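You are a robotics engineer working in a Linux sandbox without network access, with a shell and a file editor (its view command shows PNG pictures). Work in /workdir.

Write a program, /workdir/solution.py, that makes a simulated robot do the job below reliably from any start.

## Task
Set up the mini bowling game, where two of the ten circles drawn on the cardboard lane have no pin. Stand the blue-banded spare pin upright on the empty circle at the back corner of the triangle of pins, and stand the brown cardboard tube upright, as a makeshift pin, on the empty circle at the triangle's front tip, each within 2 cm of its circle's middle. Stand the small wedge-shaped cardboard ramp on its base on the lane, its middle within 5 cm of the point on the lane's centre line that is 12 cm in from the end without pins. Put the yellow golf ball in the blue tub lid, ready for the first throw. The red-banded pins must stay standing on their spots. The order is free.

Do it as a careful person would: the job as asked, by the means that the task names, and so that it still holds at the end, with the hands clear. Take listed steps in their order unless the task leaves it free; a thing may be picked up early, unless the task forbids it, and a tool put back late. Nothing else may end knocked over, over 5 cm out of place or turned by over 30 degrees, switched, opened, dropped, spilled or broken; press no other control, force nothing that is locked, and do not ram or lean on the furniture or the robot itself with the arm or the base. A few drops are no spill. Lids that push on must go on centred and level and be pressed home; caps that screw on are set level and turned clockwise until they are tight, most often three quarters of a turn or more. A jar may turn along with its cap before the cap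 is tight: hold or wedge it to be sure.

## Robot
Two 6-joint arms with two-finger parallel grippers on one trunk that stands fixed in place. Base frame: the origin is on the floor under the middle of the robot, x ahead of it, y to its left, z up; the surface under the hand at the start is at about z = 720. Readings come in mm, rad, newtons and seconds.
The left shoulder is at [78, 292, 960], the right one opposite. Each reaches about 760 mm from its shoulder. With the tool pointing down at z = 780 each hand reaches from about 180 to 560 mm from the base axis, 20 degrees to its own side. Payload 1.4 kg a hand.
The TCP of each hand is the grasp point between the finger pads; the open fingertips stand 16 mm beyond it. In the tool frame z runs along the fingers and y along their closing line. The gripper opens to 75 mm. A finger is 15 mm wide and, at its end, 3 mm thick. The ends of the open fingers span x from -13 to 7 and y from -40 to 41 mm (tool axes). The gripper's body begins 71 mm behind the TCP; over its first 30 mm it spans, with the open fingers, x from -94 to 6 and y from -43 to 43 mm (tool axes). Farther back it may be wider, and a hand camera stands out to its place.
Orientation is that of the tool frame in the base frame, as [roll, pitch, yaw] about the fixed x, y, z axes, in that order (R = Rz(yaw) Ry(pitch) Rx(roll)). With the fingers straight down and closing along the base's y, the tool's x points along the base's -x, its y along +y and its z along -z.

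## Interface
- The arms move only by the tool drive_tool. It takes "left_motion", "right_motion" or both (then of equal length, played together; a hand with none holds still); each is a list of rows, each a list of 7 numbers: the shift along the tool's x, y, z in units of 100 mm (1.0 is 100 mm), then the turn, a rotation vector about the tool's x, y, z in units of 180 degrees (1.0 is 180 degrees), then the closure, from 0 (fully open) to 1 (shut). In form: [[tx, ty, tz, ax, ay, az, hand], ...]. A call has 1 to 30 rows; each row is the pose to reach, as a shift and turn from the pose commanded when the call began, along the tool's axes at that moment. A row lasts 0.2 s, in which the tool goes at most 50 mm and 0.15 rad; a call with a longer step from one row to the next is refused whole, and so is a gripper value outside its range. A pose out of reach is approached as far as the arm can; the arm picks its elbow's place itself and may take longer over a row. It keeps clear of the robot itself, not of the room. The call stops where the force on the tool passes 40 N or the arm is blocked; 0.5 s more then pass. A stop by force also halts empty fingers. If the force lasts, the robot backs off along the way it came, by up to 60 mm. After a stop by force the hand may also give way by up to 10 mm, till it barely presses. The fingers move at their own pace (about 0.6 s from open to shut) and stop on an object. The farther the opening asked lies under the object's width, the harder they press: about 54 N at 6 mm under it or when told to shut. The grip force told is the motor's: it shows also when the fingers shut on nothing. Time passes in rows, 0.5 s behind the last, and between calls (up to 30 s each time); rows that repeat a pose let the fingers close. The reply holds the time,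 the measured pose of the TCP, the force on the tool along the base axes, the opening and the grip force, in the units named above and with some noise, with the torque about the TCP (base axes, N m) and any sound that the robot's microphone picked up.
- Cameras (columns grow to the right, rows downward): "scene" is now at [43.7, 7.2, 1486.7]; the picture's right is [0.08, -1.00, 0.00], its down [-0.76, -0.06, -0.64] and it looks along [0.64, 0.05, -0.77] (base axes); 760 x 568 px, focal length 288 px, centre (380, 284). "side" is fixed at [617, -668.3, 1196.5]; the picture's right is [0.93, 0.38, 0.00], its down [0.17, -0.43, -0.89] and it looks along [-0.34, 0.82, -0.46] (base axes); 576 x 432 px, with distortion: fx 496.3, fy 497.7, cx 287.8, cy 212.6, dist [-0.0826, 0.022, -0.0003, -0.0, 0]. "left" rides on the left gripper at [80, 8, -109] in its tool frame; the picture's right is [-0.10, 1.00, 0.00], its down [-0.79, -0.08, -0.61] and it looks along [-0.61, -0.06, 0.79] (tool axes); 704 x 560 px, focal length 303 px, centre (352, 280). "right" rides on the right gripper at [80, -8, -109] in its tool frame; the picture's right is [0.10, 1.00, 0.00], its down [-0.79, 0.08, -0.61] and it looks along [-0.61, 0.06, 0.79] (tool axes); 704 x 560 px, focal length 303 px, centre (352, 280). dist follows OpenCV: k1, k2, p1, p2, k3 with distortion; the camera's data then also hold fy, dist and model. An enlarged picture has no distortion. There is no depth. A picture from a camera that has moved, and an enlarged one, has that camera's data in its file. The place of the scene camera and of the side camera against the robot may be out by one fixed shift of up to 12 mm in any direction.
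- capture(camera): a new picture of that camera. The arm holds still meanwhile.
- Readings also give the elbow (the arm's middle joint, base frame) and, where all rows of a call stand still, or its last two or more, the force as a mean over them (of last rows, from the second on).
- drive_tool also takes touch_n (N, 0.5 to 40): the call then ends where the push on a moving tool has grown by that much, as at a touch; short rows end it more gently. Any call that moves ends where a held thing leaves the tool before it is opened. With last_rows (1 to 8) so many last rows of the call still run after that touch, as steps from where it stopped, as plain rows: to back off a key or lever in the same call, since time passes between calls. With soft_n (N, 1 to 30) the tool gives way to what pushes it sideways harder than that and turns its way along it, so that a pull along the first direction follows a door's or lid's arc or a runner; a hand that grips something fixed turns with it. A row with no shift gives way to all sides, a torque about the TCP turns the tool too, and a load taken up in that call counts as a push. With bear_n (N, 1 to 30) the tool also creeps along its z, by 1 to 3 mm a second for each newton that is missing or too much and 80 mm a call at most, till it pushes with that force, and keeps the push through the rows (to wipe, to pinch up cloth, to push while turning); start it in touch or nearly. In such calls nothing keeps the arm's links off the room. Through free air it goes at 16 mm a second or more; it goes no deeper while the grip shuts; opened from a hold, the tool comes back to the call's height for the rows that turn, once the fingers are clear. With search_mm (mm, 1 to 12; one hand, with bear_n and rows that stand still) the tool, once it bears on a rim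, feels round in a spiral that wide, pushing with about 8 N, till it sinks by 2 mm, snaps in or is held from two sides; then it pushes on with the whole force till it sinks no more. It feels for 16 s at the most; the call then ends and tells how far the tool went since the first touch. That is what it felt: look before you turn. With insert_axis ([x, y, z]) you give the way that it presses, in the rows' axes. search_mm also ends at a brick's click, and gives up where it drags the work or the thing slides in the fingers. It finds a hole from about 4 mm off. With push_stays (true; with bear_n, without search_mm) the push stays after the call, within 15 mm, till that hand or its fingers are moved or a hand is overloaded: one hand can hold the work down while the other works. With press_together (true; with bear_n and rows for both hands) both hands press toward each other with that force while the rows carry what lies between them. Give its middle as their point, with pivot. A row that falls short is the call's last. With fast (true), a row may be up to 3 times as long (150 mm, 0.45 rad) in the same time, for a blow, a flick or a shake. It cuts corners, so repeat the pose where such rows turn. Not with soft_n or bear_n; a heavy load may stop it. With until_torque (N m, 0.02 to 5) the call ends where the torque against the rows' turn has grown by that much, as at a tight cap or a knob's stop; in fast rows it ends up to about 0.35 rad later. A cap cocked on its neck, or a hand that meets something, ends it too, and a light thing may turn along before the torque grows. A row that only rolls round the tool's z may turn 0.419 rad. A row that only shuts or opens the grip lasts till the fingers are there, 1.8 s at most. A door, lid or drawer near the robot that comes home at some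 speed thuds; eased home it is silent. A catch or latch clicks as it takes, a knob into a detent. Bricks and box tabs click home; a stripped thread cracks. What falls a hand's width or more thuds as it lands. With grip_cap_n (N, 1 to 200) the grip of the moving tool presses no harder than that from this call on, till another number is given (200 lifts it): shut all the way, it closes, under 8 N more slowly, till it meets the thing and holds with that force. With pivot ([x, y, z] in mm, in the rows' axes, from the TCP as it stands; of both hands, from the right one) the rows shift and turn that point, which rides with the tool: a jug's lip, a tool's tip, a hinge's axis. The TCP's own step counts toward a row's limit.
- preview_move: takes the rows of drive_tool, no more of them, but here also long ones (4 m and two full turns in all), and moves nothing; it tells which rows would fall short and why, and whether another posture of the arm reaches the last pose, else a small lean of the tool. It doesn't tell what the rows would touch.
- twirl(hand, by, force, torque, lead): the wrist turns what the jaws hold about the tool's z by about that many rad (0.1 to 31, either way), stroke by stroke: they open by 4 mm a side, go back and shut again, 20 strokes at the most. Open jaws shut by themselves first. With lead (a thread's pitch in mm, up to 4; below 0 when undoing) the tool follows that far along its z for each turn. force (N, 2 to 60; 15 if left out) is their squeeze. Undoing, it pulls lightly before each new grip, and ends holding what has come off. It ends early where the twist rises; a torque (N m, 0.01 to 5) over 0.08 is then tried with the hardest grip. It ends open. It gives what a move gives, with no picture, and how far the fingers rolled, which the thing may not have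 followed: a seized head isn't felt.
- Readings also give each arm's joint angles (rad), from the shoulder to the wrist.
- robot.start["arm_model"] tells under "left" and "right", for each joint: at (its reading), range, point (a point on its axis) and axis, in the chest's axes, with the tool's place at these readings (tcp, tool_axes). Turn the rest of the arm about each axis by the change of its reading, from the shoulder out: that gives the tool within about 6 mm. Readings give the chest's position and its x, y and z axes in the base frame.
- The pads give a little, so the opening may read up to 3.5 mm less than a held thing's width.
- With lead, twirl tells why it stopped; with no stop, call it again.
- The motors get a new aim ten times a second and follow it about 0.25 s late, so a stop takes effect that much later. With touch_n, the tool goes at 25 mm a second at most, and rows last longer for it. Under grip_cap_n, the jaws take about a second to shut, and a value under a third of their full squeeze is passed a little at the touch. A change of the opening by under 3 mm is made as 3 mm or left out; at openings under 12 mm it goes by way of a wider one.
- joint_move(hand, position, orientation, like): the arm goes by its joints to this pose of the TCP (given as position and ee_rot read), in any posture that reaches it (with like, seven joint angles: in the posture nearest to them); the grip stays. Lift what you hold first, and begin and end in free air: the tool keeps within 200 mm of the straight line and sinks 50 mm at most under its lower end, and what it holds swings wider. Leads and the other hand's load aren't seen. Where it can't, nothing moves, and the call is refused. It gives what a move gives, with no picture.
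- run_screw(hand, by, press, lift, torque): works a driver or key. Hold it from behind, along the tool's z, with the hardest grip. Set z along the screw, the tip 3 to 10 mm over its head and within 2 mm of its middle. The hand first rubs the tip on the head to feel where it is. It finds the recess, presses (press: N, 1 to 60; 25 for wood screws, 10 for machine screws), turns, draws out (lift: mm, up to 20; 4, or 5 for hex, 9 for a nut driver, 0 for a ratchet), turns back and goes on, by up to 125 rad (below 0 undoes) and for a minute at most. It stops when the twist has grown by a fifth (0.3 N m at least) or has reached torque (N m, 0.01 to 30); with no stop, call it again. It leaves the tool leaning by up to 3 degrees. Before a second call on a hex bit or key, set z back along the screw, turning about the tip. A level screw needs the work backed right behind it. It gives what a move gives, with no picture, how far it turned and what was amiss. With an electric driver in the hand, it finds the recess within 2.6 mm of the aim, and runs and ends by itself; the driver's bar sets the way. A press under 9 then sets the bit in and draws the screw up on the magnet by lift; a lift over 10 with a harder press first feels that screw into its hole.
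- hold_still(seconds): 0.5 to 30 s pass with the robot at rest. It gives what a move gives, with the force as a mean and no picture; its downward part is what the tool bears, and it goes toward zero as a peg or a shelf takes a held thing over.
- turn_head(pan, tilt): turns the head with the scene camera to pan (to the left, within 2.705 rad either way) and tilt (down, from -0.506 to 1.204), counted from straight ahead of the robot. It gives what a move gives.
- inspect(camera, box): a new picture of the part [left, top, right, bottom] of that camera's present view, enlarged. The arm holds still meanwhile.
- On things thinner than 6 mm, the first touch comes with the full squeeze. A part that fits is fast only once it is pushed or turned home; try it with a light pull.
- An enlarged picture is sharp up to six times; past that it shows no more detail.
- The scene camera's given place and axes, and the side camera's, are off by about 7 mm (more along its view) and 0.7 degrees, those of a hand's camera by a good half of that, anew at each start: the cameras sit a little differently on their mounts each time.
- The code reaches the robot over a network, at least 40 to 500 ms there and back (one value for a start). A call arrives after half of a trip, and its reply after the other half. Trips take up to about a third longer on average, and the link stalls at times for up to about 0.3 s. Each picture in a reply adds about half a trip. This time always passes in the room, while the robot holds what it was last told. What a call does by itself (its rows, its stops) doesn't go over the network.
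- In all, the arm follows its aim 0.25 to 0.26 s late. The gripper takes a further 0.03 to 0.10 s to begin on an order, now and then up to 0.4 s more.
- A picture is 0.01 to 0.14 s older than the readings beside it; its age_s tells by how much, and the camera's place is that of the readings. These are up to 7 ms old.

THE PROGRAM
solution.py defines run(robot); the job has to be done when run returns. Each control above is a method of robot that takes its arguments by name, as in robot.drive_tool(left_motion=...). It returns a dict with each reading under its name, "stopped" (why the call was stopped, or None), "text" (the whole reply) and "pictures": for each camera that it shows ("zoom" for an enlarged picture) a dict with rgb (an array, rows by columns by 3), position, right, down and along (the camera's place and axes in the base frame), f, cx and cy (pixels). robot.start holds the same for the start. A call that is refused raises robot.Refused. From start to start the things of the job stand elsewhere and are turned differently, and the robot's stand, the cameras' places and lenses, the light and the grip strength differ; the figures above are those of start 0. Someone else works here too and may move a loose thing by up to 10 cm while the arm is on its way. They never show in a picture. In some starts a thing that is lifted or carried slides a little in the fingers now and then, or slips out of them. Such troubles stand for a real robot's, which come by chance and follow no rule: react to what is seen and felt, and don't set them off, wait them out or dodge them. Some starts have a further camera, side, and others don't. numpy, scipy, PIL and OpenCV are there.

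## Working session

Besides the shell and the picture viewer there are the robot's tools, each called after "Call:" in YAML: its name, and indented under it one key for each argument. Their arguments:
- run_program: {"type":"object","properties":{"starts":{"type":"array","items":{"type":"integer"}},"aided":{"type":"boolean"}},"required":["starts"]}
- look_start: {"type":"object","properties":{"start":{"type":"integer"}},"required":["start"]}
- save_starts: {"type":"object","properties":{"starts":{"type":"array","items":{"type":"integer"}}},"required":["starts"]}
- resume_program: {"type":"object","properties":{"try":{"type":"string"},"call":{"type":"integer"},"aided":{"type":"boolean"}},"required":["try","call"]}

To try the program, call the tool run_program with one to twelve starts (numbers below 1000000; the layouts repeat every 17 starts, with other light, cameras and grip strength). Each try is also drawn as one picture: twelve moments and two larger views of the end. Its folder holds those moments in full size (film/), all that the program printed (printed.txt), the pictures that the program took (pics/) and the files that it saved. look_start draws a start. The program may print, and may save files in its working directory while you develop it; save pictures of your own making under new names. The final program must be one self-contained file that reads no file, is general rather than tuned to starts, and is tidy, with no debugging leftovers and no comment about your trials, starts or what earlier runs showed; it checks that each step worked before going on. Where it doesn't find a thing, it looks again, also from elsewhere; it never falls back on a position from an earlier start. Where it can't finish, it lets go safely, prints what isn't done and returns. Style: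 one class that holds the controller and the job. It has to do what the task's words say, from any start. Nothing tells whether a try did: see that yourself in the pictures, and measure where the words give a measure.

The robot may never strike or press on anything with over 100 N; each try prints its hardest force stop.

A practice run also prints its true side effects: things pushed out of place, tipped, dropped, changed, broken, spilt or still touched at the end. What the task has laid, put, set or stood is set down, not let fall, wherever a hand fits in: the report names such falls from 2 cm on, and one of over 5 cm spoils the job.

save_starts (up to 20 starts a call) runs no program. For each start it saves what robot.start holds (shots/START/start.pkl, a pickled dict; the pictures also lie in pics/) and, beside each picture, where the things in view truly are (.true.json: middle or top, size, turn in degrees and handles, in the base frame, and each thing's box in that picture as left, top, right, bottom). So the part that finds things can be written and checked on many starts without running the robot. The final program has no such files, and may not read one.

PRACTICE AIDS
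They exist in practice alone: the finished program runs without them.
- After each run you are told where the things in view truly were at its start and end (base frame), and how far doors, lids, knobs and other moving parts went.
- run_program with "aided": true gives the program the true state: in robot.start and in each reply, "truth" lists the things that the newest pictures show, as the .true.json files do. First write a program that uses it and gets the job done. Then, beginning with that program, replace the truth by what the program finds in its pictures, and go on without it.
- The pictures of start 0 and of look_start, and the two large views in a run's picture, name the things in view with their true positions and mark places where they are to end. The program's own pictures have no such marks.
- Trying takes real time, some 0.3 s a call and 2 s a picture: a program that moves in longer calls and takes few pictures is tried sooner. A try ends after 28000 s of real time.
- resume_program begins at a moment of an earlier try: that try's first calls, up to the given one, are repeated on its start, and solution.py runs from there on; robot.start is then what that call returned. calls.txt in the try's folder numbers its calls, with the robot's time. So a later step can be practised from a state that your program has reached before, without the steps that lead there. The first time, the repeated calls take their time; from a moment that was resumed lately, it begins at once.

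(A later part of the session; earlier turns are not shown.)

Call:
run_program:
  starts: [1,3,5,7,9,11,13,15]

```text
start 1: the program ran to its end; ended at 945 s after 404 calls; force stops 0; side effects: none; picture: runs/015_start1/film.png
truly, at the start (base frame, mm): blue-banded spare pin middle [367.0, 243.0, 762.0], turned 81.0 degrees; left corner spot top [545.0, 297.0, 723.0], turned 90.0 degrees; cardboard tube middle [364.0, 159.0, 770.0], turned 15.0 degrees; front pin spot top [613.0, 180.0, 723.0], turned 90.0 degrees; small trial ramp middle [447.0, -70.0, 770.0], turned -86.0 degrees; head of the lane top [613.0, -13.0, 723.0], turned 90.0 degrees; golf ball middle [355.0, 42.0, 741.0], turned 90.0 degrees; blue tub lid top [338.0, -148.0, 724.0], turned -4.0 degrees; tub lid middle [338.0, -148.0, 729.0], turned -4.0 degrees; golf ball middle [320.0, -250.0, 741.0], turned 90.0 degrees; bowling pin middle [568.0, 258.0, 766.0], turned -70.0 degrees; bowling pin middle [590.0, 219.0, 766.0], turned 170.0 degrees; bowling pin middle [590.0, 297.0, 766.0], turned 50.0 degrees; bowling pin middle [613.0, 258.0, 766.0], turned -110.0 degrees; tapered cardboard offcut middle [591.0, -164.0, 722.0], turned 170.0 degrees; bowling lane middle [613.0, 120.0, 772.0], turned 90.0 degrees
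truly, at the end (base frame, mm): blue-banded spare pin middle [547.0, 301.0, 766.0], turned -23.0 degrees; left corner spot top [546.0, 297.0, 723.0], turned 90.0 degrees; cardboard tube middle [617.0, 176.0, 773.0], turned -12.0 degrees; front pin spot top [614.0, 180.0, 723.0], turned 90.0 degrees; small trial ramp middle [617.0, -6.0, 774.0], turned -70.0 degrees; head of the lane top [614.0, -13.0, 723.0], turned 90.0 degrees; golf ball middle [339.0, -148.0, 745.0], turned 89.0 degrees; blue tub lid top [338.0, -148.0, 724.0], turned -4.0 degrees; golf ball middle [320.0, -250.0, 741.0], turned 90.0 degrees; tub lid middle [338.0, -148.0, 729.0], turned -4.0 degrees
While standing the ramp on the head of the lane: the ramp is no longer where it was
While standing the tube on the front circle: the ramp seems to have moved
FAULT slip tube [590. 155. 806.]
While standing the tube on the front circle: it slipped out of the fingers
FAULT slip pin [490. 286. 803.]
While standing the spare pin on the corner circle: it slipped out of the fingers
While standing the spare pin on the corner circle: it slipped out of the fingers
The bowling game is set up.

start 3: the program ran to its end; ended at 795 s after 338 calls; force stops 0; side effects: trial ramp tipped; spare pin tipped; spare pin was dropped, not set down; trial ramp was dropped, not set down; small trial ramp was let fall 3 cm into its place; picture: runs/015_start3/film.png
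truly, at the start (base frame, mm): blue-banded spare pin middle [345.0, 272.0, 762.0], turned 33.0 degrees; left corner spot top [496.0, 297.0, 723.0], turned 90.0 degrees; cardboard tube middle [341.0, 196.0, 770.0], turned 73.0 degrees; front pin spot top [563.0, 180.0, 723.0], turned 90.0 degrees; small trial ramp middle [392.0, -46.0, 770.0], turned 104.0 degrees; head of the lane top [563.0, -13.0, 723.0], turned 90.0 degrees; golf ball middle [224.0, 127.0, 741.0], turned 65.0 degrees; blue tub lid top [246.0, -90.0, 724.0], turned 125.0 degrees; tub lid middle [246.0, -90.0, 729.0], turned 125.0 degrees; bowling pin middle [541.0, 297.0, 766.0], turned 50.0 degrees; bowling pin middle [518.0, 258.0, 766.0], turned -70.0 degrees; bowling pin middle [563.0, 258.0, 766.0], turned -110.0 degrees; bowling pin middle [586.0, 297.0, 766.0], turned 10.0 degrees; bowling pin middle [540.0, 219.0, 766.0], turned 170.0 degrees; golf ball middle [270.0, -250.0, 741.0], turned 90.0 degrees; bowling pin middle [608.0, 258.0, 766.0], turned -150.0 degrees
truly, at the end (base frame, mm): blue-banded spare pin middle [415.0, 249.0, 735.0], turned -70.0 degrees; cardboard tube middle [565.0, 174.0, 773.0], turned 11.0 degrees; front pin spot top [563.0, 180.0, 723.0], turned 90.0 degrees; small trial ramp middle [388.0, -30.0, 749.0], turned 93.0 degrees; head of the lane top [563.0, -13.0, 723.0], turned 90.0 degrees; golf ball middle [243.0, -109.0, 745.0], turned 101.0 degrees; blue tub lid top [246.0, -110.0, 724.0], turned 132.0 degrees; golf ball middle [270.0, -250.0, 741.0], turned 90.0 degrees; tub lid middle [246.0, -110.0, 729.0], turned 132.0 degrees; bowling pin middle [518.0, 258.0, 766.0], turned -70.0 degrees; bowling pin middle [541.0, 297.0, 766.0], turned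 50.0 degrees; bowling pin middle [541.0, 219.0, 766.0], turned 170.0 degrees
FAULT slip ramp [509. -21. 792.]
While standing the ramp on the head of the lane: it slipped out of the fingers
No clear way is found for standing the ramp on the head of the lane.
FAULT slip tube [401. 182. 804.]
While standing the tube on the front circle: it slipped out of the fingers
FAULT slip pin [395. 277. 804.]
While standing the spare pin on the corner circle: it slipped out of the fingers
No clear way is found for standing the spare pin on the corner circle.
While putting the yellow ball in the lid: the ramp seems to have moved
FAULT slip ball [249. -58. 760.]
While putting the yellow ball in the lid: it slipped out of the fingers
While putting the yellow ball in the lid: the hand camera's picture does not match the map
No clear way is found for standing the ramp on the head of the lane.
No clear way is found for standing the spare pin on the corner circle.
While putting the yellow ball in the lid: the hand camera's picture does not match the map
While putting the yellow ball in the lid: the hand camera's picture does not match the map
Not done: standing the ramp on the head of the lane.
Not done: standing the spare pin on the corner circle.

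start 5: the program ran to its end; ended at 412 s after 202 calls; force stops 0; side effects: none; picture: runs/015_start5/film.png
truly, at the start (base frame, mm): blue-banded spare pin middle [361.0, 267.0, 762.0], turned 65.0 degrees; left corner spot top [495.0, 297.0, 723.0], turned 90.0 degrees; cardboard tube middle [343.0, 185.0, 770.0], turned -25.0 degrees; front pin spot top [563.0, 180.0, 723.0], turned 90.0 degrees; small trial ramp middle [399.0, 15.0, 770.0], turned 82.0 degrees; head of the lane top [563.0, -13.0, 723.0], turned 90.0 degrees; golf ball middle [213.0, 89.0, 741.0], turned -173.0 degrees; blue tub lid top [243.0, -144.0, 724.0], turned -87.0 degrees; bowling pin middle [518.0, 258.0, 766.0], turned -70.0 degrees; bowling pin middle [540.0, 297.0, 766.0], turned 50.0 degrees; bowling pin middle [563.0, 258.0, 766.0], turned -110.0 degrees; bowling pin middle [540.0, 219.0, 766.0], turned 170.0 degrees; bowling pin middle [585.0, 297.0, 766.0], turned 10.0 degrees; bowling pin middle [585.0, 219.0, 766.0], turned 130.0 degrees; bowling pin middle [608.0, 258.0, 766.0], turned -150.0 degrees; tub lid middle [243.0, -144.0, 729.0], turned -87.0 degrees
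truly, at the end (base frame, mm): blue-banded spare pin middle [498.0, 301.0, 766.0], turned 53.0 degrees; left corner spot top [495.0, 297.0, 723.0], turned 90.0 degrees; cardboard tube middle [566.0, 171.0, 773.0], turned -67.0 degrees; front pin spot top [563.0, 180.0, 723.0], turned 90.0 degrees; small trial ramp middle [563.0, -5.0, 774.0], turned 80.0 degrees; head of the lane top [563.0, -13.0, 723.0], turned 90.0 degrees; golf ball middle [241.0, -144.0, 745.0], turned -154.0 degrees; blue tub lid top [242.0, -143.0, 724.0], turned -87.0 degrees; golf ball middle [270.0, -250.0, 741.0], turned 90.0 degrees; tub lid middle [242.0, -143.0, 729.0], turned -87.0 degrees; bowling pin middle [518.0, 258.0, 766.0], turned -70.0 degrees; bowling pin middle [540.0, 297.0, 766.0], turned 50.0 degrees; bowling pin middle [540.0, 219.0, 766.0], turned 170.0 degrees; bowling pin middle [563.0, 258.0, 766.0], turned -110.0 degrees
The bowling game is set up.

start 7: the program ran to its end; ended at 612 s after 297 calls; force stops 0; side effects: none; picture: runs/015_start7/film.png
truly, at the start (base frame, mm): blue-banded spare pin middle [364.0, 266.0, 762.0], turned 130.0 degrees; cardboard tube middle [374.0, 191.0, 770.0], turned 140.0 degrees; front pin spot top [613.0, 180.0, 723.0], turned 90.0 degrees; small trial ramp middle [430.0, -80.0, 770.0], turned 90.0 degrees; head of the lane top [613.0, -13.0, 723.0], turned 90.0 degrees; golf ball middle [255.0, 185.0, 741.0], turned 139.0 degrees; blue tub lid top [312.0, -113.0, 724.0], turned -72.0 degrees; tub lid middle [312.0, -113.0, 729.0], turned -72.0 degrees; golf ball middle [320.0, -250.0, 741.0], turned 90.0 degrees; bowling pin middle [568.0, 258.0, 766.0], turned -70.0 degrees; bowling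 pin middle [590.0, 297.0, 766.0], turned 50.0 degrees; bowling pin middle [590.0, 219.0, 766.0], turned 170.0 degrees; bowling pin middle [613.0, 258.0, 766.0], turned -110.0 degrees; bowling pin middle [635.0, 297.0, 766.0], turned 10.0 degrees; tapered cardboard offcut middle [591.0, -164.0, 722.0], turned 170.0 degrees; bowling pin middle [635.0, 219.0, 766.0], turned 130.0 degrees
truly, at the end (base frame, mm): blue-banded spare pin middle [548.0, 302.0, 766.0], turned 60.0 degrees; cardboard tube middle [613.0, 172.0, 773.0], turned 147.0 degrees; front pin spot top [613.0, 180.0, 723.0], turned 90.0 degrees; small trial ramp middle [613.0, -5.0, 774.0], turned 60.0 degrees; head of the lane top [613.0, -13.0, 723.0], turned 90.0 degrees; golf ball middle [313.0, -112.0, 745.0], turned 114.0 degrees; blue tub lid top [312.0, -113.0, 724.0], turned -72.0 degrees; golf ball middle [320.0, -250.0, 741.0], turned 90.0 degrees; tub lid middle [312.0, -113.0, 729.0], turned -72.0 degrees
FAULT slip tube [474. 175. 805.]
While standing the tube on the front circle: it slipped out of the fingers
FAULT slip pin [363. 267. 804.]
While standing the spare pin on the corner circle: it slipped out of the fingers
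FAULT slip ball [272. 129. 756.]
While putting the yellow ball in the lid: it slipped out of the fingers
The bowling game is set up.

start 9: the program ran to its end; ended at 441 s after 224 calls; force stops 0; side effects: small trial ramp was let fall 4 cm into its place; picture: runs/015_start9/film.png
truly, at the start (base frame, mm): blue-banded spare pin middle [311.0, 319.0, 762.0], turned 23.0 degrees; cardboard tube middle [317.0, 209.0, 770.0], turned -40.0 degrees; front pin spot top [563.0, 230.0, 723.0], turned 90.0 degrees; small trial ramp middle [380.0, -91.0, 770.0], turned 108.0 degrees; head of the lane top [563.0, 37.0, 723.0], turned 90.0 degrees; golf ball middle [230.0, 141.0, 741.0], turned -66.0 degrees; blue tub lid top [233.0, -57.0, 724.0], turned 1.0 degrees; tub lid middle [233.0, -57.0, 729.0], turned 1.0 degrees; golf ball middle [270.0, -200.0, 741.0], turned 90.0 degrees; bowling pin middle [518.0, 308.0, 766.0], turned -70.0 degrees; bowling pin middle [541.0, 347.0, 766.0], turned 50.0 degrees; bowling pin middle [540.0, 269.0, 766.0], turned 170.0 degrees; tapered cardboard offcut middle [541.0, -115.0, 722.0], turned 170.0 degrees; bowling pin middle [563.0, 308.0, 766.0], turned -110.0 degrees; bowling pin middle [586.0, 347.0, 766.0], turned 10.0 degrees; bowling pin middle [586.0, 269.0, 766.0], turned 130.0 degrees
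truly, at the end (base frame, mm): blue-banded spare pin middle [494.0, 352.0, 766.0], turned 22.0 degrees; cardboard tube middle [564.0, 221.0, 773.0], turned -126.0 degrees; front pin spot top [563.0, 230.0, 723.0], turned 90.0 degrees; small trial ramp middle [469.0, -28.0, 793.0], turned 95.0 degrees; head of the lane top [563.0, 37.0, 723.0], turned 90.0 degrees; golf ball middle [230.0, -57.0, 745.0], turned -65.0 degrees; blue tub lid top [233.0, -57.0, 724.0], turned 1.0 degrees; golf ball middle [270.0, -200.0, 741.0], turned 90.0 degrees; tub lid middle [233.0, -57.0, 729.0], turned 1.0 degrees; bowling pin middle [518.0, 308.0, 766.0], turned -70.0 degrees; bowling pin middle [541.0, 347.0, 766.0], turned 50.0 degrees; bowling pin middle [541.0, 269.0, 766.0], turned 170.0 degrees; bowling pin middle [563.0, 308.0, 766.0], turned -110.0 degrees
FAULT slip ramp [504.  15. 791.]
While standing the ramp on the head of the lane: it slipped out of the fingers
No clear way is found for standing the ramp on the head of the lane.
While standing the tube on the front circle: the ramp seems to have moved
FAULT slip tube [517. 207. 797.]
While standing the tube on the front circle: it slipped out of the fingers
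No clear way is found for standing the ramp on the head of the lane.
Not done: standing the ramp on the head of the lane.

start 11: the program ran to its end; ended at 370 s after 204 calls; force stops 0; side effects: none; picture: runs/015_start11/film.png
truly, at the start (base frame, mm): blue-banded spare pin middle [374.0, 327.0, 762.0], turned 171.0 degrees; left corner spot top [546.0, 347.0, 723.0], turned 90.0 degrees; cardboard tube middle [393.0, 224.0, 770.0], turned 19.0 degrees; front pin spot top [613.0, 230.0, 723.0], turned 90.0 degrees; small trial ramp middle [429.0, -58.0, 770.0], turned 93.0 degrees; head of the lane top [613.0, 37.0, 723.0], turned 90.0 degrees; golf ball middle [329.0, 109.0, 741.0], turned 166.0 degrees; blue tub lid top [299.0, -17.0, 724.0], turned 152.0 degrees; tub lid middle [299.0, -17.0, 729.0], turned 152.0 degrees; golf ball middle [320.0, -200.0, 741.0], turned 90.0 degrees; bowling pin middle [568.0, 308.0, 766.0], turned -70.0 degrees; bowling pin middle [590.0, 269.0, 766.0], turned 170.0 degrees; bowling pin middle [591.0, 347.0, 766.0], turned 50.0 degrees; bowling pin middle [613.0, 308.0, 766.0], turned -110.0 degrees; tapered cardboard offcut middle [591.0, -115.0, 722.0], turned 170.0 degrees; bowling pin middle [636.0, 269.0, 766.0], turned 130.0 degrees
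truly, at the end (base frame, mm): blue-banded spare pin middle [548.0, 353.0, 766.0], turned 159.0 degrees; left corner spot top [546.0, 347.0, 723.0], turned 90.0 degrees; cardboard tube middle [613.0, 223.0, 773.0], turned 42.0 degrees; front pin spot top [613.0, 230.0, 723.0], turned 90.0 degrees; small trial ramp middle [614.0, 48.0, 774.0], turned 70.0 degrees; head of the lane top [613.0, 37.0, 723.0], turned 90.0 degrees; golf ball middle [296.0, -15.0, 745.0], turned 166.0 degrees; blue tub lid top [299.0, -17.0, 724.0], turned 152.0 degrees; golf ball middle [320.0, -200.0, 741.0], turned 90.0 degrees; tub lid middle [299.0, -17.0, 729.0], turned 152.0 degrees
FAULT slip tube [531. 221. 798.]
While standing the tube on the front circle: it slipped out of the fingers
The bowling game is set up.

start 13: the program ran to its end; ended at 871 s after 336 calls; force stops 0; side effects: trial ramp tipped; picture: runs/015_start13/film.png
truly, at the start (base frame, mm): blue-banded spare pin middle [429.0, 324.0, 762.0], turned 146.0 degrees; cardboard tube middle [448.0, 246.0, 770.0], turned 48.0 degrees; front pin spot top [663.0, 230.0, 723.0], turned 90.0 degrees; small trial ramp middle [506.0, -103.0, 770.0], turned -94.0 degrees; head of the lane top [663.0, 37.0, 723.0], turned 90.0 degrees; golf ball middle [316.0, 192.0, 741.0], turned 87.0 degrees; blue tub lid top [344.0, -26.0, 724.0], turned 103.0 degrees; tub lid middle [344.0, -26.0, 729.0], turned 103.0 degrees; golf ball middle [370.0, -200.0, 741.0], turned 90.0 degrees; bowling pin middle [618.0, 308.0, 766.0], turned -70.0 degrees; bowling pin middle [640.0, 269.0, 766.0], turned 170.0 degrees; tapered cardboard offcut middle [641.0, -114.0, 722.0], turned 170.0 degrees; bowling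 pin middle [640.0, 347.0, 766.0], turned 50.0 degrees; bowling pin middle [663.0, 308.0, 766.0], turned -110.0 degrees; bowling lane middle [663.0, 170.0, 772.0], turned 90.0 degrees
truly, at the end (base frame, mm): blue-banded spare pin middle [597.0, 352.0, 766.0], turned 147.0 degrees; left corner spot top [595.0, 347.0, 723.0], turned 90.0 degrees; cardboard tube middle [663.0, 221.0, 773.0], turned 49.0 degrees; front pin spot top [663.0, 230.0, 723.0], turned 90.0 degrees; small trial ramp middle [647.0, -75.0, 752.0], turned -96.0 degrees; head of the lane top [663.0, 37.0, 723.0], turned 90.0 degrees; golf ball middle [343.0, -26.0, 745.0], turned 123.0 degrees; blue tub lid top [344.0, -26.0, 724.0], turned 103.0 degrees; golf ball middle [370.0, -200.0, 741.0], turned 90.0 degrees; tub lid middle [344.0, -26.0, 729.0], turned 103.0 degrees
FAULT slip ramp [599. -22. 791.]
While standing the ramp on the head of the lane: it slipped out of the fingers
No clear way is found for standing the ramp on the head of the lane.
FAULT slip ball [329. 107. 756.]
While putting the yellow ball in the lid: it slipped out of the fingers
No clear way is found for standing the ramp on the head of the lane.
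Not done: standing the ramp on the head of the lane.

start 15: the program ran to its end; ended at 697 s after 345 calls; force stops 0; side effects: trial ramp tipped; trial ramp was dropped, not set down; small trial ramp was let fall 9 cm into its place; picture: runs/015_start15/film.png
truly, at the start (base frame, mm): blue-banded spare pin middle [335.0, 274.0, 762.0], turned 107.0 degrees; cardboard tube middle [316.0, 151.0, 770.0], turned 134.0 degrees; front pin spot top [563.0, 180.0, 723.0], turned 90.0 degrees; small trial ramp middle [404.0, -173.0, 770.0], turned 91.0 degrees; head of the lane top [563.0, -13.0, 723.0], turned 90.0 degrees; golf ball middle [231.0, 134.0, 741.0], turned 167.0 degrees; blue tub lid top [247.0, -132.0, 724.0], turned -114.0 degrees; tub lid middle [247.0, -132.0, 729.0], turned -114.0 degrees; bowling pin middle [518.0, 258.0, 766.0], turned -70.0 degrees; bowling pin middle [540.0, 297.0, 766.0], turned 50.0 degrees; bowling pin middle [540.0, 219.0, 766.0], turned 170.0 degrees; golf ball middle [270.0, -250.0, 741.0], turned 90.0 degrees; bowling pin middle [563.0, 258.0, 766.0], turned -110.0 degrees; bowling pin middle [585.0, 297.0, 766.0], turned 10.0 degrees; bowling pin middle [585.0, 219.0, 766.0], turned 130.0 degrees; bowling lane middle [563.0, 120.0, 772.0], turned 90.0 degrees
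truly, at the end (base frame, mm): blue-banded spare pin middle [496.0, 300.0, 766.0], turned -145.0 degrees; left corner spot top [495.0, 297.0, 723.0], turned 90.0 degrees; cardboard tube middle [563.0, 176.0, 773.0], turned 56.0 degrees; front pin spot top [563.0, 180.0, 723.0], turned 90.0 degrees; small trial ramp middle [385.0, -100.0, 749.0], turned 96.0 degrees; head of the lane top [563.0, -13.0, 723.0], turned 90.0 degrees; golf ball middle [247.0, -135.0, 745.0], turned -123.0 degrees; blue tub lid top [247.0, -133.0, 724.0], turned -114.0 degrees; golf ball middle [270.0, -250.0, 741.0], turned 90.0 degrees; tub lid middle [247.0, -133.0, 729.0], turned -114.0 degrees; bowling pin middle [518.0, 258.0, 766.0], turned -70.0 degrees; bowling pin middle [540.0, 297.0, 766.0], turned 50.0 degrees; bowling pin middle [540.0, 219.0, 766.0], turned 170.0 degrees; bowling pin middle [563.0, 258.0, 766.0], turned -110.0 degrees
FAULT slip ramp [483. -73. 790.]
While standing the ramp on the head of the lane: it slipped out of the fingers
No clear way is found for standing the ramp on the head of the lane.
While standing the tube on the front circle: the ramp seems to have moved
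FAULT slip tube [514. 146. 798.]
While standing the tube on the front circle: it slipped out of the fingers
FAULT slip pin [459. 299. 805.]
While standing the spare pin on the corner circle: it slipped out of the fingers
No clear way is found for standing the ramp on the head of the lane.
Not done: standing the ramp on the head of the lane.
```

```bash
cd /workdir && grep -v '  follow' runs/015_start1/trace.txt | grep -n -B3 -A2 '!!' | cut -c1-300 | head -70
```

```text
21-PLAN ramp left [589.6  62.9 800.6] h-70 t38 -> [-125.    0.    3.] h-70 t38 merit 33.8 z 807.0 12s
22-opening left 75 -> 75.0
23-look 14 left ok share 0.77 at [591.   61.2 862.8] corr [-1.2  2.3 -4.3] [0.4 0.1 0. ] lane:0.99/1433 ramp:0.39/1128 lid:1.00/312 white ball:0.92/158 | dtarget [-1.2  3.7 -0.2] 3.7s
24:!! pick RuntimeError('the ramp is no longer where it was')
25-find_all 15 missing [] red 0.83 fallen 0 lane [623.3 121.1 720. ] y90 l0 0.93; ramp [617.4  -8.5 732.3] y-70 l0 0.92; tube [373.  159.9 720.6] y0 l0 0.98; lid [ 348.  -147.1  720.2] y0 l0 1.00; ball [366.1  42.6 718.8] y0 l0 1.00; pin [374.6 243.  720.8] y-0 l1 0.90; white ball [ 330.3 -248.8  72
26-PLAN ramp left [591.2  63.2 798.7] h-70 t38 -> [-125.    0.    3.] h-70 t38 merit 33.8 z 807.0 11s
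--
44-look 26 left ok share 0.86 at [366.2 169.4 867. ] corr [-0.5  2.2 -2.8] [ 1.4  0.2 -0.1] lane:0.96/1781 ramp:0.45/501 tube:1.00/868 lid:0.97/409 ball:0.75/250 pin:0.77/360 white ball:0.97/148 | dtarget [-0.3 -0.3 -0.1] 2.7s
45-look 27 left ok share 0.86 at [369.  161.7 864. ] corr [ 0.   0.1 -1. ] [ 0.   0.1 -0. ] lane:0.96/1762 ramp:0.36/361 tube:1.00/838 lid:0.99/419 ball:0.82/259 pin:0.74/264 white ball:0.92/151 | dtarget [ 0.1  0.1 -0.1] 2.6s
46-look 28 left ok share 0.88 at [369.9 161.2 828.1] corr [ 0.7 -0.3  0.3] [ 0.1  0.  -0. ] lane:0.97/1184 ramp:0.26/275 tube:1.00/863 lid:0.96/406 ball:0.92/246 pin:0.75/582 white ball:0.89/148 | dtarget [ 0.5 -0.1 -0.2] 2.7s
47:!! pick RuntimeError('the ramp seems to have moved')
48-opening left 75 -> 75.0
49-find_all 29 missing [] red 0.84 fallen 0 lane [623.3 121.1 720. ] y90 l0 0.93; ramp [622.1  -4.5 729.6] y-70 l0 0.93; tube [373.1 160.  720.2] y0 l0 0.97; lid [ 347.8 -147.   720.3] y0 l0 1.00; ball [366.   42.6 718.3] y0 l0 1.00; pin [374.4 242.9 720.7] y0 l1 0.90; white ball [ 330.  -248.6  721
--
58-ROUTE [52.  0.  3.] h-70 t39 merit 14.0 [621.3 158.8 892.7] 8s
59-SOUND thud
60-FAULT slip tube [589.8 155.4 806.4]
61:!! place RuntimeError('it slipped out of the fingers')
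62-opening left 13.0 -> 13.0
63-opening left 75 -> 74.4
--
89-ROUTE [181.   69.5   3. ] h-20 t15 merit 18.3 [547.8 313.2 882.6] 6s
90-SOUND thud
91-FAULT slip pin [490.2 286.2 803.4]
92:!! place RuntimeError('it slipped out of the fingers')
93-opening left 13.0 -> 13.0
94-opening left 75 -> 75.0
--
120-look 67 right ok share 0.92 at [418.9 -70.4 752. ] corr [-0.4 -0.1 -0.7] [ 0.   0.1 -0. ] lane:0.99/876 ramp:0.84/315 lid:1.00/393 ball:0.37/112 pin:0.66/572 | held [404.1   8.2 747.3] lean 89.9 dgrip [ 0.6 -0.3 -0.8] [ 0.1  0.1 -0.1] 5.0s
121-ROUTE [-80. 180.   0.] h41 t68 merit 15.6 [440.   37.4 852. ] 16s
122-STOPPED stopped in row 4 (right hand): the held thing left the tool; the commanded pose is now the measured one
123:!! place RuntimeError('it slipped out of the fingers')
124-opening right 13.0 -> 13.0
125-opening right 75 -> 75.0
```

```bash
cd /workdir && grep -v '  follow' runs/015_start3/trace.txt | sed -n '/FAULT slip pin/,$p' | cut -c1-340 | head -60
```

```text
FAULT slip pin [395.2 277.4 803.9]
!! place RuntimeError('it slipped out of the fingers')
opening left 13.0 -> 13.0
opening left 75 -> 75.0
find_all 36 missing [] red 0.82 fallen 0 lane [571.4 116.2 720. ] y90 l0 0.83; tube [573.2 170.3 722.9] y-70 l0 0.97; lid [252.2 -91.8 720.7] y0 l0 1.00; ball [233.6 125.8 717.6] y0 l0 1.00; white ball [ 275.1 -251.3  722.8] y-0 l0 1.00; ramp [651.5 188.1 721.6] y-67 l0 0.71; pin [382.  231.  735.8] y19 l90 0.77; 11s
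!! choose none pin
find_all 37 missing [] red 0.83 fallen 0 lane [571.4 116.2 720. ] y90 l0 0.83; tube [573.2 170.4 722.8] y-70 l0 0.98; lid [252.2 -91.8 720.8] y0 l0 1.00; ball [233.6 125.9 717.3] y0 l0 1.00; white ball [ 275.  -251.1  723.2] y-0 l0 1.00; ramp [651.4 188.1 721.6] y-67 l0 0.67; pin [382.  231.3 735.7] y19 l90 0.80; 4s
PLAN ball left [232.6 127.1 742.5] h-50 t-22 -> [0. 0. 3.] h0 t-22 merit 32.6 z 781.0 24s
opening left 64.6 -> 64.5
look 38 left ok share 0.80 at [235.2 129.6 874.7] corr [2.8 2.5 1.6] [ 0.3 -0.5  0.3] lane:0.95/636 tube:0.99/239 ball:1.00/160 ramp:0.08/128 pin:0.76/576 | dtarget [-1.  -1.4 -0. ] 2.9s
!! pick RuntimeError('the ramp seems to have moved')
opening left 75 -> 75.0
find_all 39 missing [] red 0.79 fallen 0 lane [571.4 116.2 720. ] y90 l0 0.83; tube [573.3 170.4 722.8] y-70 l0 0.97; lid [252.2 -91.8 720.8] y0 l0 1.00; ball [232.7 125.8 717.1] y0 l0 1.00; white ball [ 274.9 -251.   723.5] y-0 l0 1.00; ramp [651.7 184.1 721.5] y-67 l0 0.69; pin [381.9 231.3 735.6] y19 l89 0.79; 12s
PLAN ball left [231.6 127.1 742.3] h-50 t-22 -> [0. 0. 3.] h0 t-22 merit 32.0 z 781.0 29s
opening left 64.6 -> 66.0
look 40 left ok share 0.82 at [232.3 128.6 873. ] corr [-0.1  0.2 -0.2] [-0.1  0.  -0.2] lane:0.94/619 tube:0.98/220 ball:1.00/156 ramp:0.11/112 pin:0.74/590 | dtarget [-0.2 -1.1 -0. ] 2.4s
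look 41 left ok share 0.94 at [232.4 124.9 796.1] corr [-0.2  0.6 -0.8] [0.1 0.1 0. ] lane:0.95/305 ball:1.00/221 pin:0.88/274 | dtarget [-0.2 -0.2 -0. ] 2.4s
look 42 left ok share 0.97 at [229.9 127.  762.2] corr [-0.1 -0.4  0.4] [ 0.1  0.1 -0.1] lane:1.00/88 ball:1.00/285 pin:0.70/40 | dtarget [ 0.3 -0.  -0. ] 2.1s
look 43 left ok share 1.00 at [230.3 126.7 741.7] corr [-0.2  0.1 -0.4] [ 0.   0.1 -0. ] lane:1.00/64 ball:1.00/292 | dtarget [-0.  -0.2  0. ] 2.0s
opening left 0 -> 41.2
look 44 left ok share 1.00 at [230.5 126.6 753.9] corr [ 0.2 -0.   0.3] [ 0.  -0.1 -0. ] lane:1.00/84 ball:0.98/176 | held [232.7 124.  729.6] lean 0.2 dgrip [-0.1 -0.   0.4] [0. 0. 0.] 3.3s
ROUTE [0. 0. 3.] h0 t-22 merit 17.2 [248.9 -91.8 780.3] 8s
FAULT slip ball [248.8 -58.  759.7]
!! place RuntimeError('it slipped out of the fingers')
opening left 13.0 -> 13.0
opening left 75 -> 75.0
find_all 45 missing [] red 0.80 fallen 0 lane [571.4 116.2 720. ] y90 l0 0.84; tube [573.3 170.4 722.7] y-70 l0 0.98; lid [ 251.7 -112.   721. ] y0 l0 1.00; white ball [ 274.8 -250.9  723.9] y-0 l0 1.00; ramp [651.9 173.8 721.3] y-67 l0 0.70; pin [381.9 231.3 735.6] y19 l89 0.79; ball [251.3 -12.1 719.6] y0 l0 1.00; 6s
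PLAN ball left [250.2  -9.3 743.9] h-70 t0 -> [0. 0. 3.] h-70 t0 merit 36.1 z 780.0 25s
opening left 64.6 -> 66.3
look 46 left ok share 0.79 at [244.7  -6.  876.7] corr [-2.7  2.7  0. ] [ 0.2  0.1 -0.1] lane:0.69/957 lid:0.93/321 white ball:0.96/68 ball:1.00/191 | dtarget [ 0.6 -1.2 -0. ] 3.2s
look 47 left ok share 0.63 at [247.9  -9.6 798.9] corr [-1.6  0.5 -0.1] [ 0.1  0.  -0.3] lane:0.26/543 lid:0.96/324 ball:1.00/265 | dtarget [-0.   0.9 -0.1] 14.9s
look 48 left FAIL share 0.45 at [250.9  -9.7 764.7] corr [0. 0. 0.] [0. 0. 0.] lane:0.02/440 lid:0.58/217 ball:1.00/299 | dtarget [0. 0. 0.] 10.3s
look 49 left FAIL share 0.53 at [251.9 -10.  765. ] corr [0. 0. 0.] [0. 0. 0.] lane:0.13/439 lid:0.67/218 ball:1.00/299 | dtarget [0. 0. 0.] 5.7s
!! pick RuntimeError("the hand camera's picture does not match the map")
opening left 75 -> 75.0
find_all 50 missing [] red 0.78 fallen 0 lane [571.4 116.2 720. ] y90 l0 0.84; tube [573.4 170.4 722.6] y-70 l0 0.97; lid [ 251.7 -112.   721.1] y0 l0 1.00; white ball [ 274.7 -250.9  724.2] y-0 l0 1.00; ramp [651.7 173.7 721.3] y-67 l0 0.70; pin [381.8 231.2 735.5] y19 l89 0.79; ball [251.4 -12.2 719.3] y0 l0 1.00; 4s
!! choose none ramp
find_all 51 missing [] red 0.77 fallen 0 lane [571.4 116.2 720. ] y90 l0 0.83; tube [573.5 170.4 722.4] y-69 l0 0.98; lid [ 251.7 -112.   721.2] y0 l0 1.00; white ball [ 274.6 -250.7  724.6] y-0 l0 1.00; ramp [651.8 173.8 721.3] y-67 l0 0.69; pin [381.8 231.3 735.5] y19 l89 0.79; ball [251.4 -12.1 719.2] y0 l0 1.00; 15s
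!! choose none pin
find_all 52 missing [] red 0.79 fallen 0 lane [571.4 116.2 720. ] y90 l0 0.83; tube [573.6 170.4 722.3] y-69 l0 0.98; lid [ 251.6 -112.   721.3] y0 l0 1.00; white ball [ 274.4 -250.6  724.9] y-0 l0 1.00; ramp [651.7 173.7 721.3] y-67 l0 0.70; pin [381.8 231.3 735.5] y19 l89 0.79; ball [251.5 -12.1 719. ] y0 l0 1.00; 5s
PLAN ball left [250.5  -9.3 743.3] h-70 t0 -> [0. 0. 3.] h-70 t0 merit 36.1 z 780.0 27s
opening left 64.6 -> 66.0
look 53 left ok share 0.79 at [251.8 -10.  875.1] corr [ 1.5 -0.5 -0.2] [-0.1 -0.   0.2] lane:0.70/977 lid:0.91/329 white ball:0.95/75 ball:1.00/187 | dtarget [ 0.2 -1.4 -0. ] 2.4s
look 54 left ok share 0.66 at [251.2  -8.8 797.1] corr [ 0.2  1.3 -0.6] [-0.1  0.1 -0.1] lane:0.34/542 lid:0.95/300 ball:1.00/246 | dtarget [-0.   0.4 -0.1] 8.5s
look 55 left FAIL share 0.59 at [251.   -9.2 762.5] corr [0. 0. 0.] [0. 0. 0.] lane:0.15/453 lid:0.93/202 ball:1.00/328 | dtarget [0. 0. 0.] 5.9s
look 56 left FAIL share 0.59 at [250.3  -9.4 762.2] corr [0. 0. 0.] [0. 0. 0.] lane:0.14/451 lid:0.93/213 ball:1.00/316 | dtarget [0. 0. 0.] 6.0s
!! pick RuntimeError("the hand camera's picture does not match the map")
opening left 75 -> 75.0
find_all 57 missing [] red 0.79 fallen 0 lane [571.4 116.2 720. ] y90 l0 0.84; tube [573.6 170.4 722.2] y-69 l0 0.96; lid [ 251.6 -112.   721.3] y0 l0 1.00; white ball [ 274.4 -250.5  725.3] y-0 l0 1.00; ramp [651.6 173.8 721.3] y-67 l1 0.70; pin [381.7 231.2 735.5] y19 l89 0.80; ball [251.5 -12.1 718.7] y0 l0 1.00; 5s
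PLAN ball left [250.5  -9.3 743. ] h-70 t0 -> [0. 0. 3.] h-70 t-0 merit 36.1 z 780.0 28s
opening left 64.6 -> 64.5
look 58 left ok share 0.79 at [249.3 -10.8 875.8] corr [-0.1 -0.3  0.5] [ 0.  -0.1  0.1] lane:0.68/985 lid:0.92/325 white ball:1.00/75 ball:1.00/197 | dtarget [ 0.5 -1.2 -0. ] 2.1s
look 59 left ok share 0.64 at [250.1  -9.9 797.9] corr [-1.2 -0.7  0.2] [ 0.  -0.1 -0.3] lane:0.29/558 lid:0.96/317 ball:1.00/252 | dtarget [-0.2  0.5 -0.1] 5.5s
look 60 left FAIL share 0.57 at [250.4  -9.6 761.8] corr [0. 0. 0.] [0. 0. 0.] lane:0.12/461 lid:0.96/201 ball:1.00/301 | dtarget [0. 0. 0.] 5.6s
look 61 left FAIL share 0.56 at [250.3  -9.4 761.8] corr [0. 0. 0.] [0. 0. 0.] lane:0.11/458 lid:0.93/204 ball:1.00/296 | dtarget [0. 0. 0.] 5.7s
!! pick RuntimeError("the hand camera's picture does not match the map")
opening left 75 -> 75.0
find_all 62 missing [] red 0.79 fallen 0 lane [571.4 116.2 720. ] y90 l0 0.83; tube [573.7 170.4 722.1] y-69 l0 0.98; lid [ 251.6 -112.   721.3] y0 l0 1.00; white ball [ 274.3 -250.4  725.6] y-0 l0 1.00; ramp [651.7 174.  721.3] y-67 l1 0.70; pin [381.7 231.2 735.5] y19 l89 0.82; ball [252.8 -12.6 718.4] y0 l0 1.00; 4s
PLAN ball left [251.8  -9.7 742.7] h-70 t0 -> [0. 0. 3.] h-70 t-0 merit 36.3 z 780.0 20s
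opening left 64.6 -> 66.0
```

```bash
cd /workdir && grep -v '  follow' runs/015_start1/trace.txt | sed -n '1,43p' | cut -c1-250; sed -n '/look 66/,/look 69/p' runs/015_start1/trace.txt | cut -c1-260
```

```text
FAULTS {'tube': np.int64(13), 'pin': np.int64(6)} set()
find_all 1 missing [] red 0.82 fallen 0 lane [623.3 121.1 720. ] y90 l0 0.93; ramp [457.3 -69.7 721.3] y-86 l0 0.95; tube [373.8 159.3 720.6] y0 l0 0.98; lid [ 348.7 -147.6  720.3] y0 l0 1.00; ball [366.4  42.  719.4] y0 l0 1.00; pin [375.8 242.4 720
PLAN ramp left [452.5   6.3 787.9] h-86 t38 -> [-125.    0.    3.] h-60 t38 merit 32.0 z 855.0 28s
look 2 left ok share 0.87 at [392.8 127.4 948.6] corr [11.7  8.8 -1.7] [ 1.7  3.1 -0.3] lane:0.93/2325 ramp:0.81/673 tube:0.89/630 lid:0.96/382 ball:1.00/163 pin:0.76/622 white ball:0.96/152 6.5s
opening left 75 -> 75.0
look 3 left ok share 0.98 at [455.4  11.7 868.3] corr [ 1.7  3.4 -6.5] [-0.9  2.5 -0.1] lane:1.00/947 ramp:0.96/1073 lid:0.99/355 ball:1.00/116 white ball:0.87/90 | dtarget [ 0.3  1.2 -0.3] 4.8s
look 4 left ok share 0.96 at [453.1   6.5 842.8] corr [ 2.  -0.6  0. ] [-0.2 -0.3 -0.1] lane:1.00/933 ramp:0.93/1095 lid:0.99/295 ball:1.00/176 white ball:0.88/79 | dtarget [ 0.6 -0.5 -0.3] 4.1s
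look 5 left ok share 0.98 at [453.8   6.2 806.7] corr [ 1.1 -1.3 -0.4] [-0.  -0.1 -0. ] lane:1.00/904 ramp:0.98/832 lid:0.90/214 ball:1.00/332 | dtarget [ 0.1  2.2 -0.1] 4.0s
look 6 left ok share 0.99 at [453.1   8.8 787. ] corr [-0.7 -0.9 -0.6] [ 0.1  0.1 -0.1] lane:0.99/846 ramp:0.99/690 lid:0.95/198 ball:1.00/340 | dtarget [-0.4  0.1 -0. ] 4.1s
opening left 0 -> 56.4
look 7 left ok share 0.99 at [451.9   9.7 797.8] corr [-0.8  0.1 -0.7] [ 0.   0.1 -0. ] lane:1.00/946 ramp:0.85/551 lid:0.92/222 ball:1.00/328 | held [455.8 -67.  732.4] lean 0.6 dgrip [-1.2  0.1  0.6] [ 0.  -0.5  0. ] 2.5s
ROUTE [-125.    0.    3.] h-70 t38 merit 15.9 [597.3  68.  853.5] 4s
look 8 left ok share 0.99 at [594.6  66.4 857.3] corr [-2.9 -2.   2.9] [-0.1 -0.1 -0.1] lane:1.00/1349 ramp:0.84/536 lid:1.00/303 white ball:0.91/160 | held [620.7  -4.6 791.4] lean 0.6 dgrip [ 0.   0.1 -0.5] [ 0.1  0.9 -0. ] 2.5s
look 9 left ok share 0.98 at [598.5  67.3 823.5] corr [-0.   0.4 -1.3] [0.1 0.1 0.1] lane:0.98/1501 ramp:0.87/522 lid:0.99/270 white ball:0.92/154 | held [624.8  -4.3 756.7] lean 1.3 dgrip [-0.9 -0.1  0.9] [ 0.3  1.4 -0.3] 3.1s
look 10 left ok share 0.97 at [597.4  68.  801.2] corr [ 1.3 -0.3  2.4] [-0.1 -0.2  0.1] lane:0.99/1535 ramp:0.94/527 lid:0.96/257 white ball:0.75/153 | held [625.2  -6.5 736.6] lean 0.7 dgrip [-0.6 -0.1  1. ] [-0.2  0.1  0.1] 2.7s
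look 11 left ok share 0.97 at [598.8  67.7 801.3] corr [-0.6  0.1 -0.2] [-0.   0.2 -0. ] lane:0.99/1534 ramp:0.91/511 lid:1.00/255 white ball:0.80/159 | held [626.2  -6.9 736.8] lean 0.3 dgrip [-0.7 -0.1 -0.1] [-0.   0.3 -0. ] 3.0s
look 12 left ok share 0.97 at [599.2  67.5 800.7] corr [0.7 0.3 2.2] [-0.2 -0.2  0.1] lane:0.98/1528 ramp:0.93/507 lid:1.00/257 white ball:0.75/152 | held [626.2  -7.1 736. ] lean 0.4 dgrip [ 0.5 -0.1  0.1] [-0.1  1.2  0. ] 3.4s
opening left 70 -> 70.4
opening left 75 -> 75.0
find_all 13 missing [] red 0.83 fallen 0 lane [623.3 121.1 720. ] y90 l0 0.93; ramp [615.4  -9.3 734.6] y-70 l0 0.92; tube [373.  159.9 720.6] y0 l0 0.98; lid [ 348.  -147.1  720.3] y0 l0 1.00; ball [365.8  43.  719.1] y0 l0 1.00; pin [374.8 243.  72
PLAN ramp left [589.6  62.9 800.6] h-70 t38 -> [-125.    0.    3.] h-70 t38 merit 33.8 z 807.0 12s
opening left 75 -> 75.0
look 14 left ok share 0.77 at [591.   61.2 862.8] corr [-1.2  2.3 -4.3] [0.4 0.1 0. ] lane:0.99/1433 ramp:0.39/1128 lid:1.00/312 white ball:0.92/158 | dtarget [-1.2  3.7 -0.2] 3.7s
!! pick RuntimeError('the ramp is no longer where it was')
find_all 15 missing [] red 0.83 fallen 0 lane [623.3 121.1 720. ] y90 l0 0.93; ramp [617.4  -8.5 732.3] y-70 l0 0.92; tube [373.  159.9 720.6] y0 l0 0.98; lid [ 348.  -147.1  720.2] y0 l0 1.00; ball [366.1  42.6 718.8] y0 l0 1.00; pin [374.6 243.  72
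PLAN ramp left [591.2  63.2 798.7] h-70 t38 -> [-125.    0.    3.] h-70 t38 merit 33.8 z 807.0 11s
opening left 75 -> 75.0
look 16 left ok share 0.87 at [592.   64.3 873.3] corr [0.1 1.2 1.2] [-0.1 -0.  -0. ] lane:0.98/1429 ramp:0.67/1093 lid:0.99/309 white ball:0.88/153 | dtarget [ 2.5  0.1 -0.1] 5.2s
look 17 left ok share 0.88 at [593.7  63.5 854.8] corr [-1.  -0.4  0.6] [-0.   0.1 -0.2] lane:0.97/1418 ramp:0.74/1109 lid:0.99/305 white ball:0.91/162 | dtarget [ 1.3 -0.4 -0.1] 4.0s
look 18 left ok share 0.89 at [594.7  61.1 819.4] corr [ 0.8 -0.8 -0.1] [ 0.  -0.1  0.1] lane:1.00/1446 ramp:0.67/837 lid:1.00/275 white ball:0.90/173 | dtarget [ 0.8 -0.5 -0. ] 5.1s
look 19 left ok share 0.94 at [596.3  60.9 797.8] corr [ 0.6 -1.5  0.7] [ 0.  -0.1 -0. ] lane:0.99/1453 ramp:0.89/686 lid:1.00/257 white ball:0.73/166 | dtarget [ 1.  -1.8 -0. ] 3.6s
opening left 0 -> 56.4
look 20 left ok share 0.98 at [591.8  62.8 800.9] corr [-0.3  0.1 -2. ] [0.1 0.2 0. ] lane:0.99/1539 ramp:0.87/542 lid:1.00/287 white ball:0.82/154 | held [616.1  -9.6 733.9] lean 1.5 dgrip [-0.7 -0.4  0.6] [-0.   0.1 -0.1] 4.2s
ROUTE [-125.    0.    3.] h-70 t38 merit 15.9 [597.5  69.  805.7] 6s
look 21 left ok share 0.98 at [596.4  66.2 806.1] corr [-1.1 -0.7 -0.4] [ 0.   0.1 -0.1] lane:1.00/1555 ramp:0.90/550 lid:0.98/268 white ball:0.78/167 | held [621.9  -4.9 740. ] lean 0.4 dgrip [ 1.1 -0.3 -1. ] [-0.1  0.3 -0. ] 3.3s
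look 22 left ok share 0.97 at [599.7  66.8 802. ] corr [ 1.  -1.   1.5] [-0.1 -0.3 -0.1] lane:0.99/1543 ramp:0.92/542 lid:0.98/257 white ball:0.76/172 | held [625.3  -3.7 735. ] lean 0.9 dgrip [0.1 0.  0.3] [ 0.1  1.2 -0.1] 2.4s
look 23 left ok share 0.97 at [600.4  66.8 797.3] corr [0.3 1.  0.8] [-0.1 -0.1  0. ] lane:0.99/1521 ramp:0.92/535 lid:1.00/245 white ball:0.69/154 | held [626.6  -6.3 731.8] lean 0.0 dgrip [-1.3 -0.5  0.8] [-0.   0.6 -0.1] 2.1s
look 24 left ok share 0.96 at [600.7  65.5 796.5] corr [-0.2  0.3  0.7] [-0.  0.  0.] lane:0.98/1507 ramp:0.95/519 lid:1.00/240 white ball:0.72/149 | held [626.   -7.2 730.3] lean 0.7 dgrip [-0.   0.1  0.1] [-0.1  2.2  0. ] 3.3s
opening left 70 -> 70.4
opening left 75 -> 75.0
find_all 25 missing [] red 0.84 fallen 0 lane [623.3 121.1 720. ] y90 l0 0.93; ramp [620.9  -4.8 731.1] y-70 l0 0.92; tube [372.9 159.8 720.6] y0 l0 0.97; lid [ 347.8 -147.1  720.3] y0 l0 0.99; ball [366.1  43.1 718.6] y0 l0 1.00; pin [374.4 242.9 72
PLAN tube left [369.5 161.9 809.1] h-30 t38 -> [52.  0.  3.] h-70 t38 merit 33.6 z 893.0 23s
opening left 64.6 -> 66.0
look 66 right ok share 0.86 at [421.4 -70.1 742.9] corr [0.7 0.  0.1] [ 0.1 -0.1  0.1] lane:0.99/799 ramp:0.75/239 lid:1.00/371 ball:0.26/80 white ball:0.71/68 pin:0.75/678 | dtarget [-0.3 -0.1  0.1] 3.0s
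opening right 0 -> 17.4
  follow right 3 [419.3 -70.3 752.7] miss [-1.9 -0.7 -3.1] [-0.1  0.2 -0. ] F [ 4.1  1.1 -2.4] w 17.4 t 604.7
look 67 right ok share 0.92 at [418.9 -70.4 752. ] corr [-0.4 -0.1 -0.7] [ 0.   0.1 -0. ] lane:0.99/876 ramp:0.84/315 lid:1.00/393 ball:0.37/112 pin:0.66/572 | held [404.1   8.2 747.3] lean 89.9 dgrip [ 0.6 -0.3 -0.8] [ 0.1  0.1 -0.1] 5.0s
ROUTE [-80. 180.   0.] h41 t68 merit 15.6 [440.   37.4 852. ] 16s
STOPPED stopped in row 4 (right hand): the held thing left the tool; the commanded pose is now the measured one
  follow right 3 [420.1 -70.5 792.7] miss [ 1.2 -0.1  0.8] [-0.3  0.1 -0.1] F [-1.5 -0.1  0. ] w 0.0 t 612.9
!! place RuntimeError('it slipped out of the fingers')
opening right 13.0 -> 13.0
  follow right 9 [419.6 -71.3 874.6] miss [-0.1 -0.7 -0.1] [-0.1  0.3 -0. ] F [ 0.  -0.8 -3.2] w 13.0 t 617.2
  follow right 44 [ 190.5 -348.7  991.7] miss [0.5 1.3 1.7] [ 0.2 -0.5  0. ] F [1.9 1.6 1.9] w 13.0 t 627.9
opening right 75 -> 75.0
find_all 68 missing [] red 0.83 fallen 0 lane [623.3 121.1 720. ] y90 l0 0.92; ramp [624.5  -4.3 726.7] y-70 l0 0.94; tube [624.9 177.5 724.3] y-30 l0 0.97; lid [ 347.8 -147.   720.3] y0 l0 1.00; ball [366.5  42.8 716.9] y0 l0 1.00; white ball [ 329.4 -248.3  
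PLAN ball right [364.2  40.9 741.2] h40 t0 -> [0. 0. 3.] h40 t0 merit 35.8 z 780.0 43s
opening right 64.6 -> 66.0
  follow right 25 [365.6  43.6 877.4] miss [1.4 2.7 2.6] [ 0.7 -0.7  0.4] F [-5.8 -5.4 -0.9] w 66.0 t 668.9
look 69 right ok share 0.83 at [366.3  41.5 874.1] corr [ 0.7 -2.1 -3.3] [-0.  -0.4 -0.4] lane:0.92/1444 ramp:0.69/833 tube:1.00/55 lid:1.00/160 ball:1.00/177 pin:0.70/513 | dtarget [-0.5  0.3 -0. ] 3.3s
```

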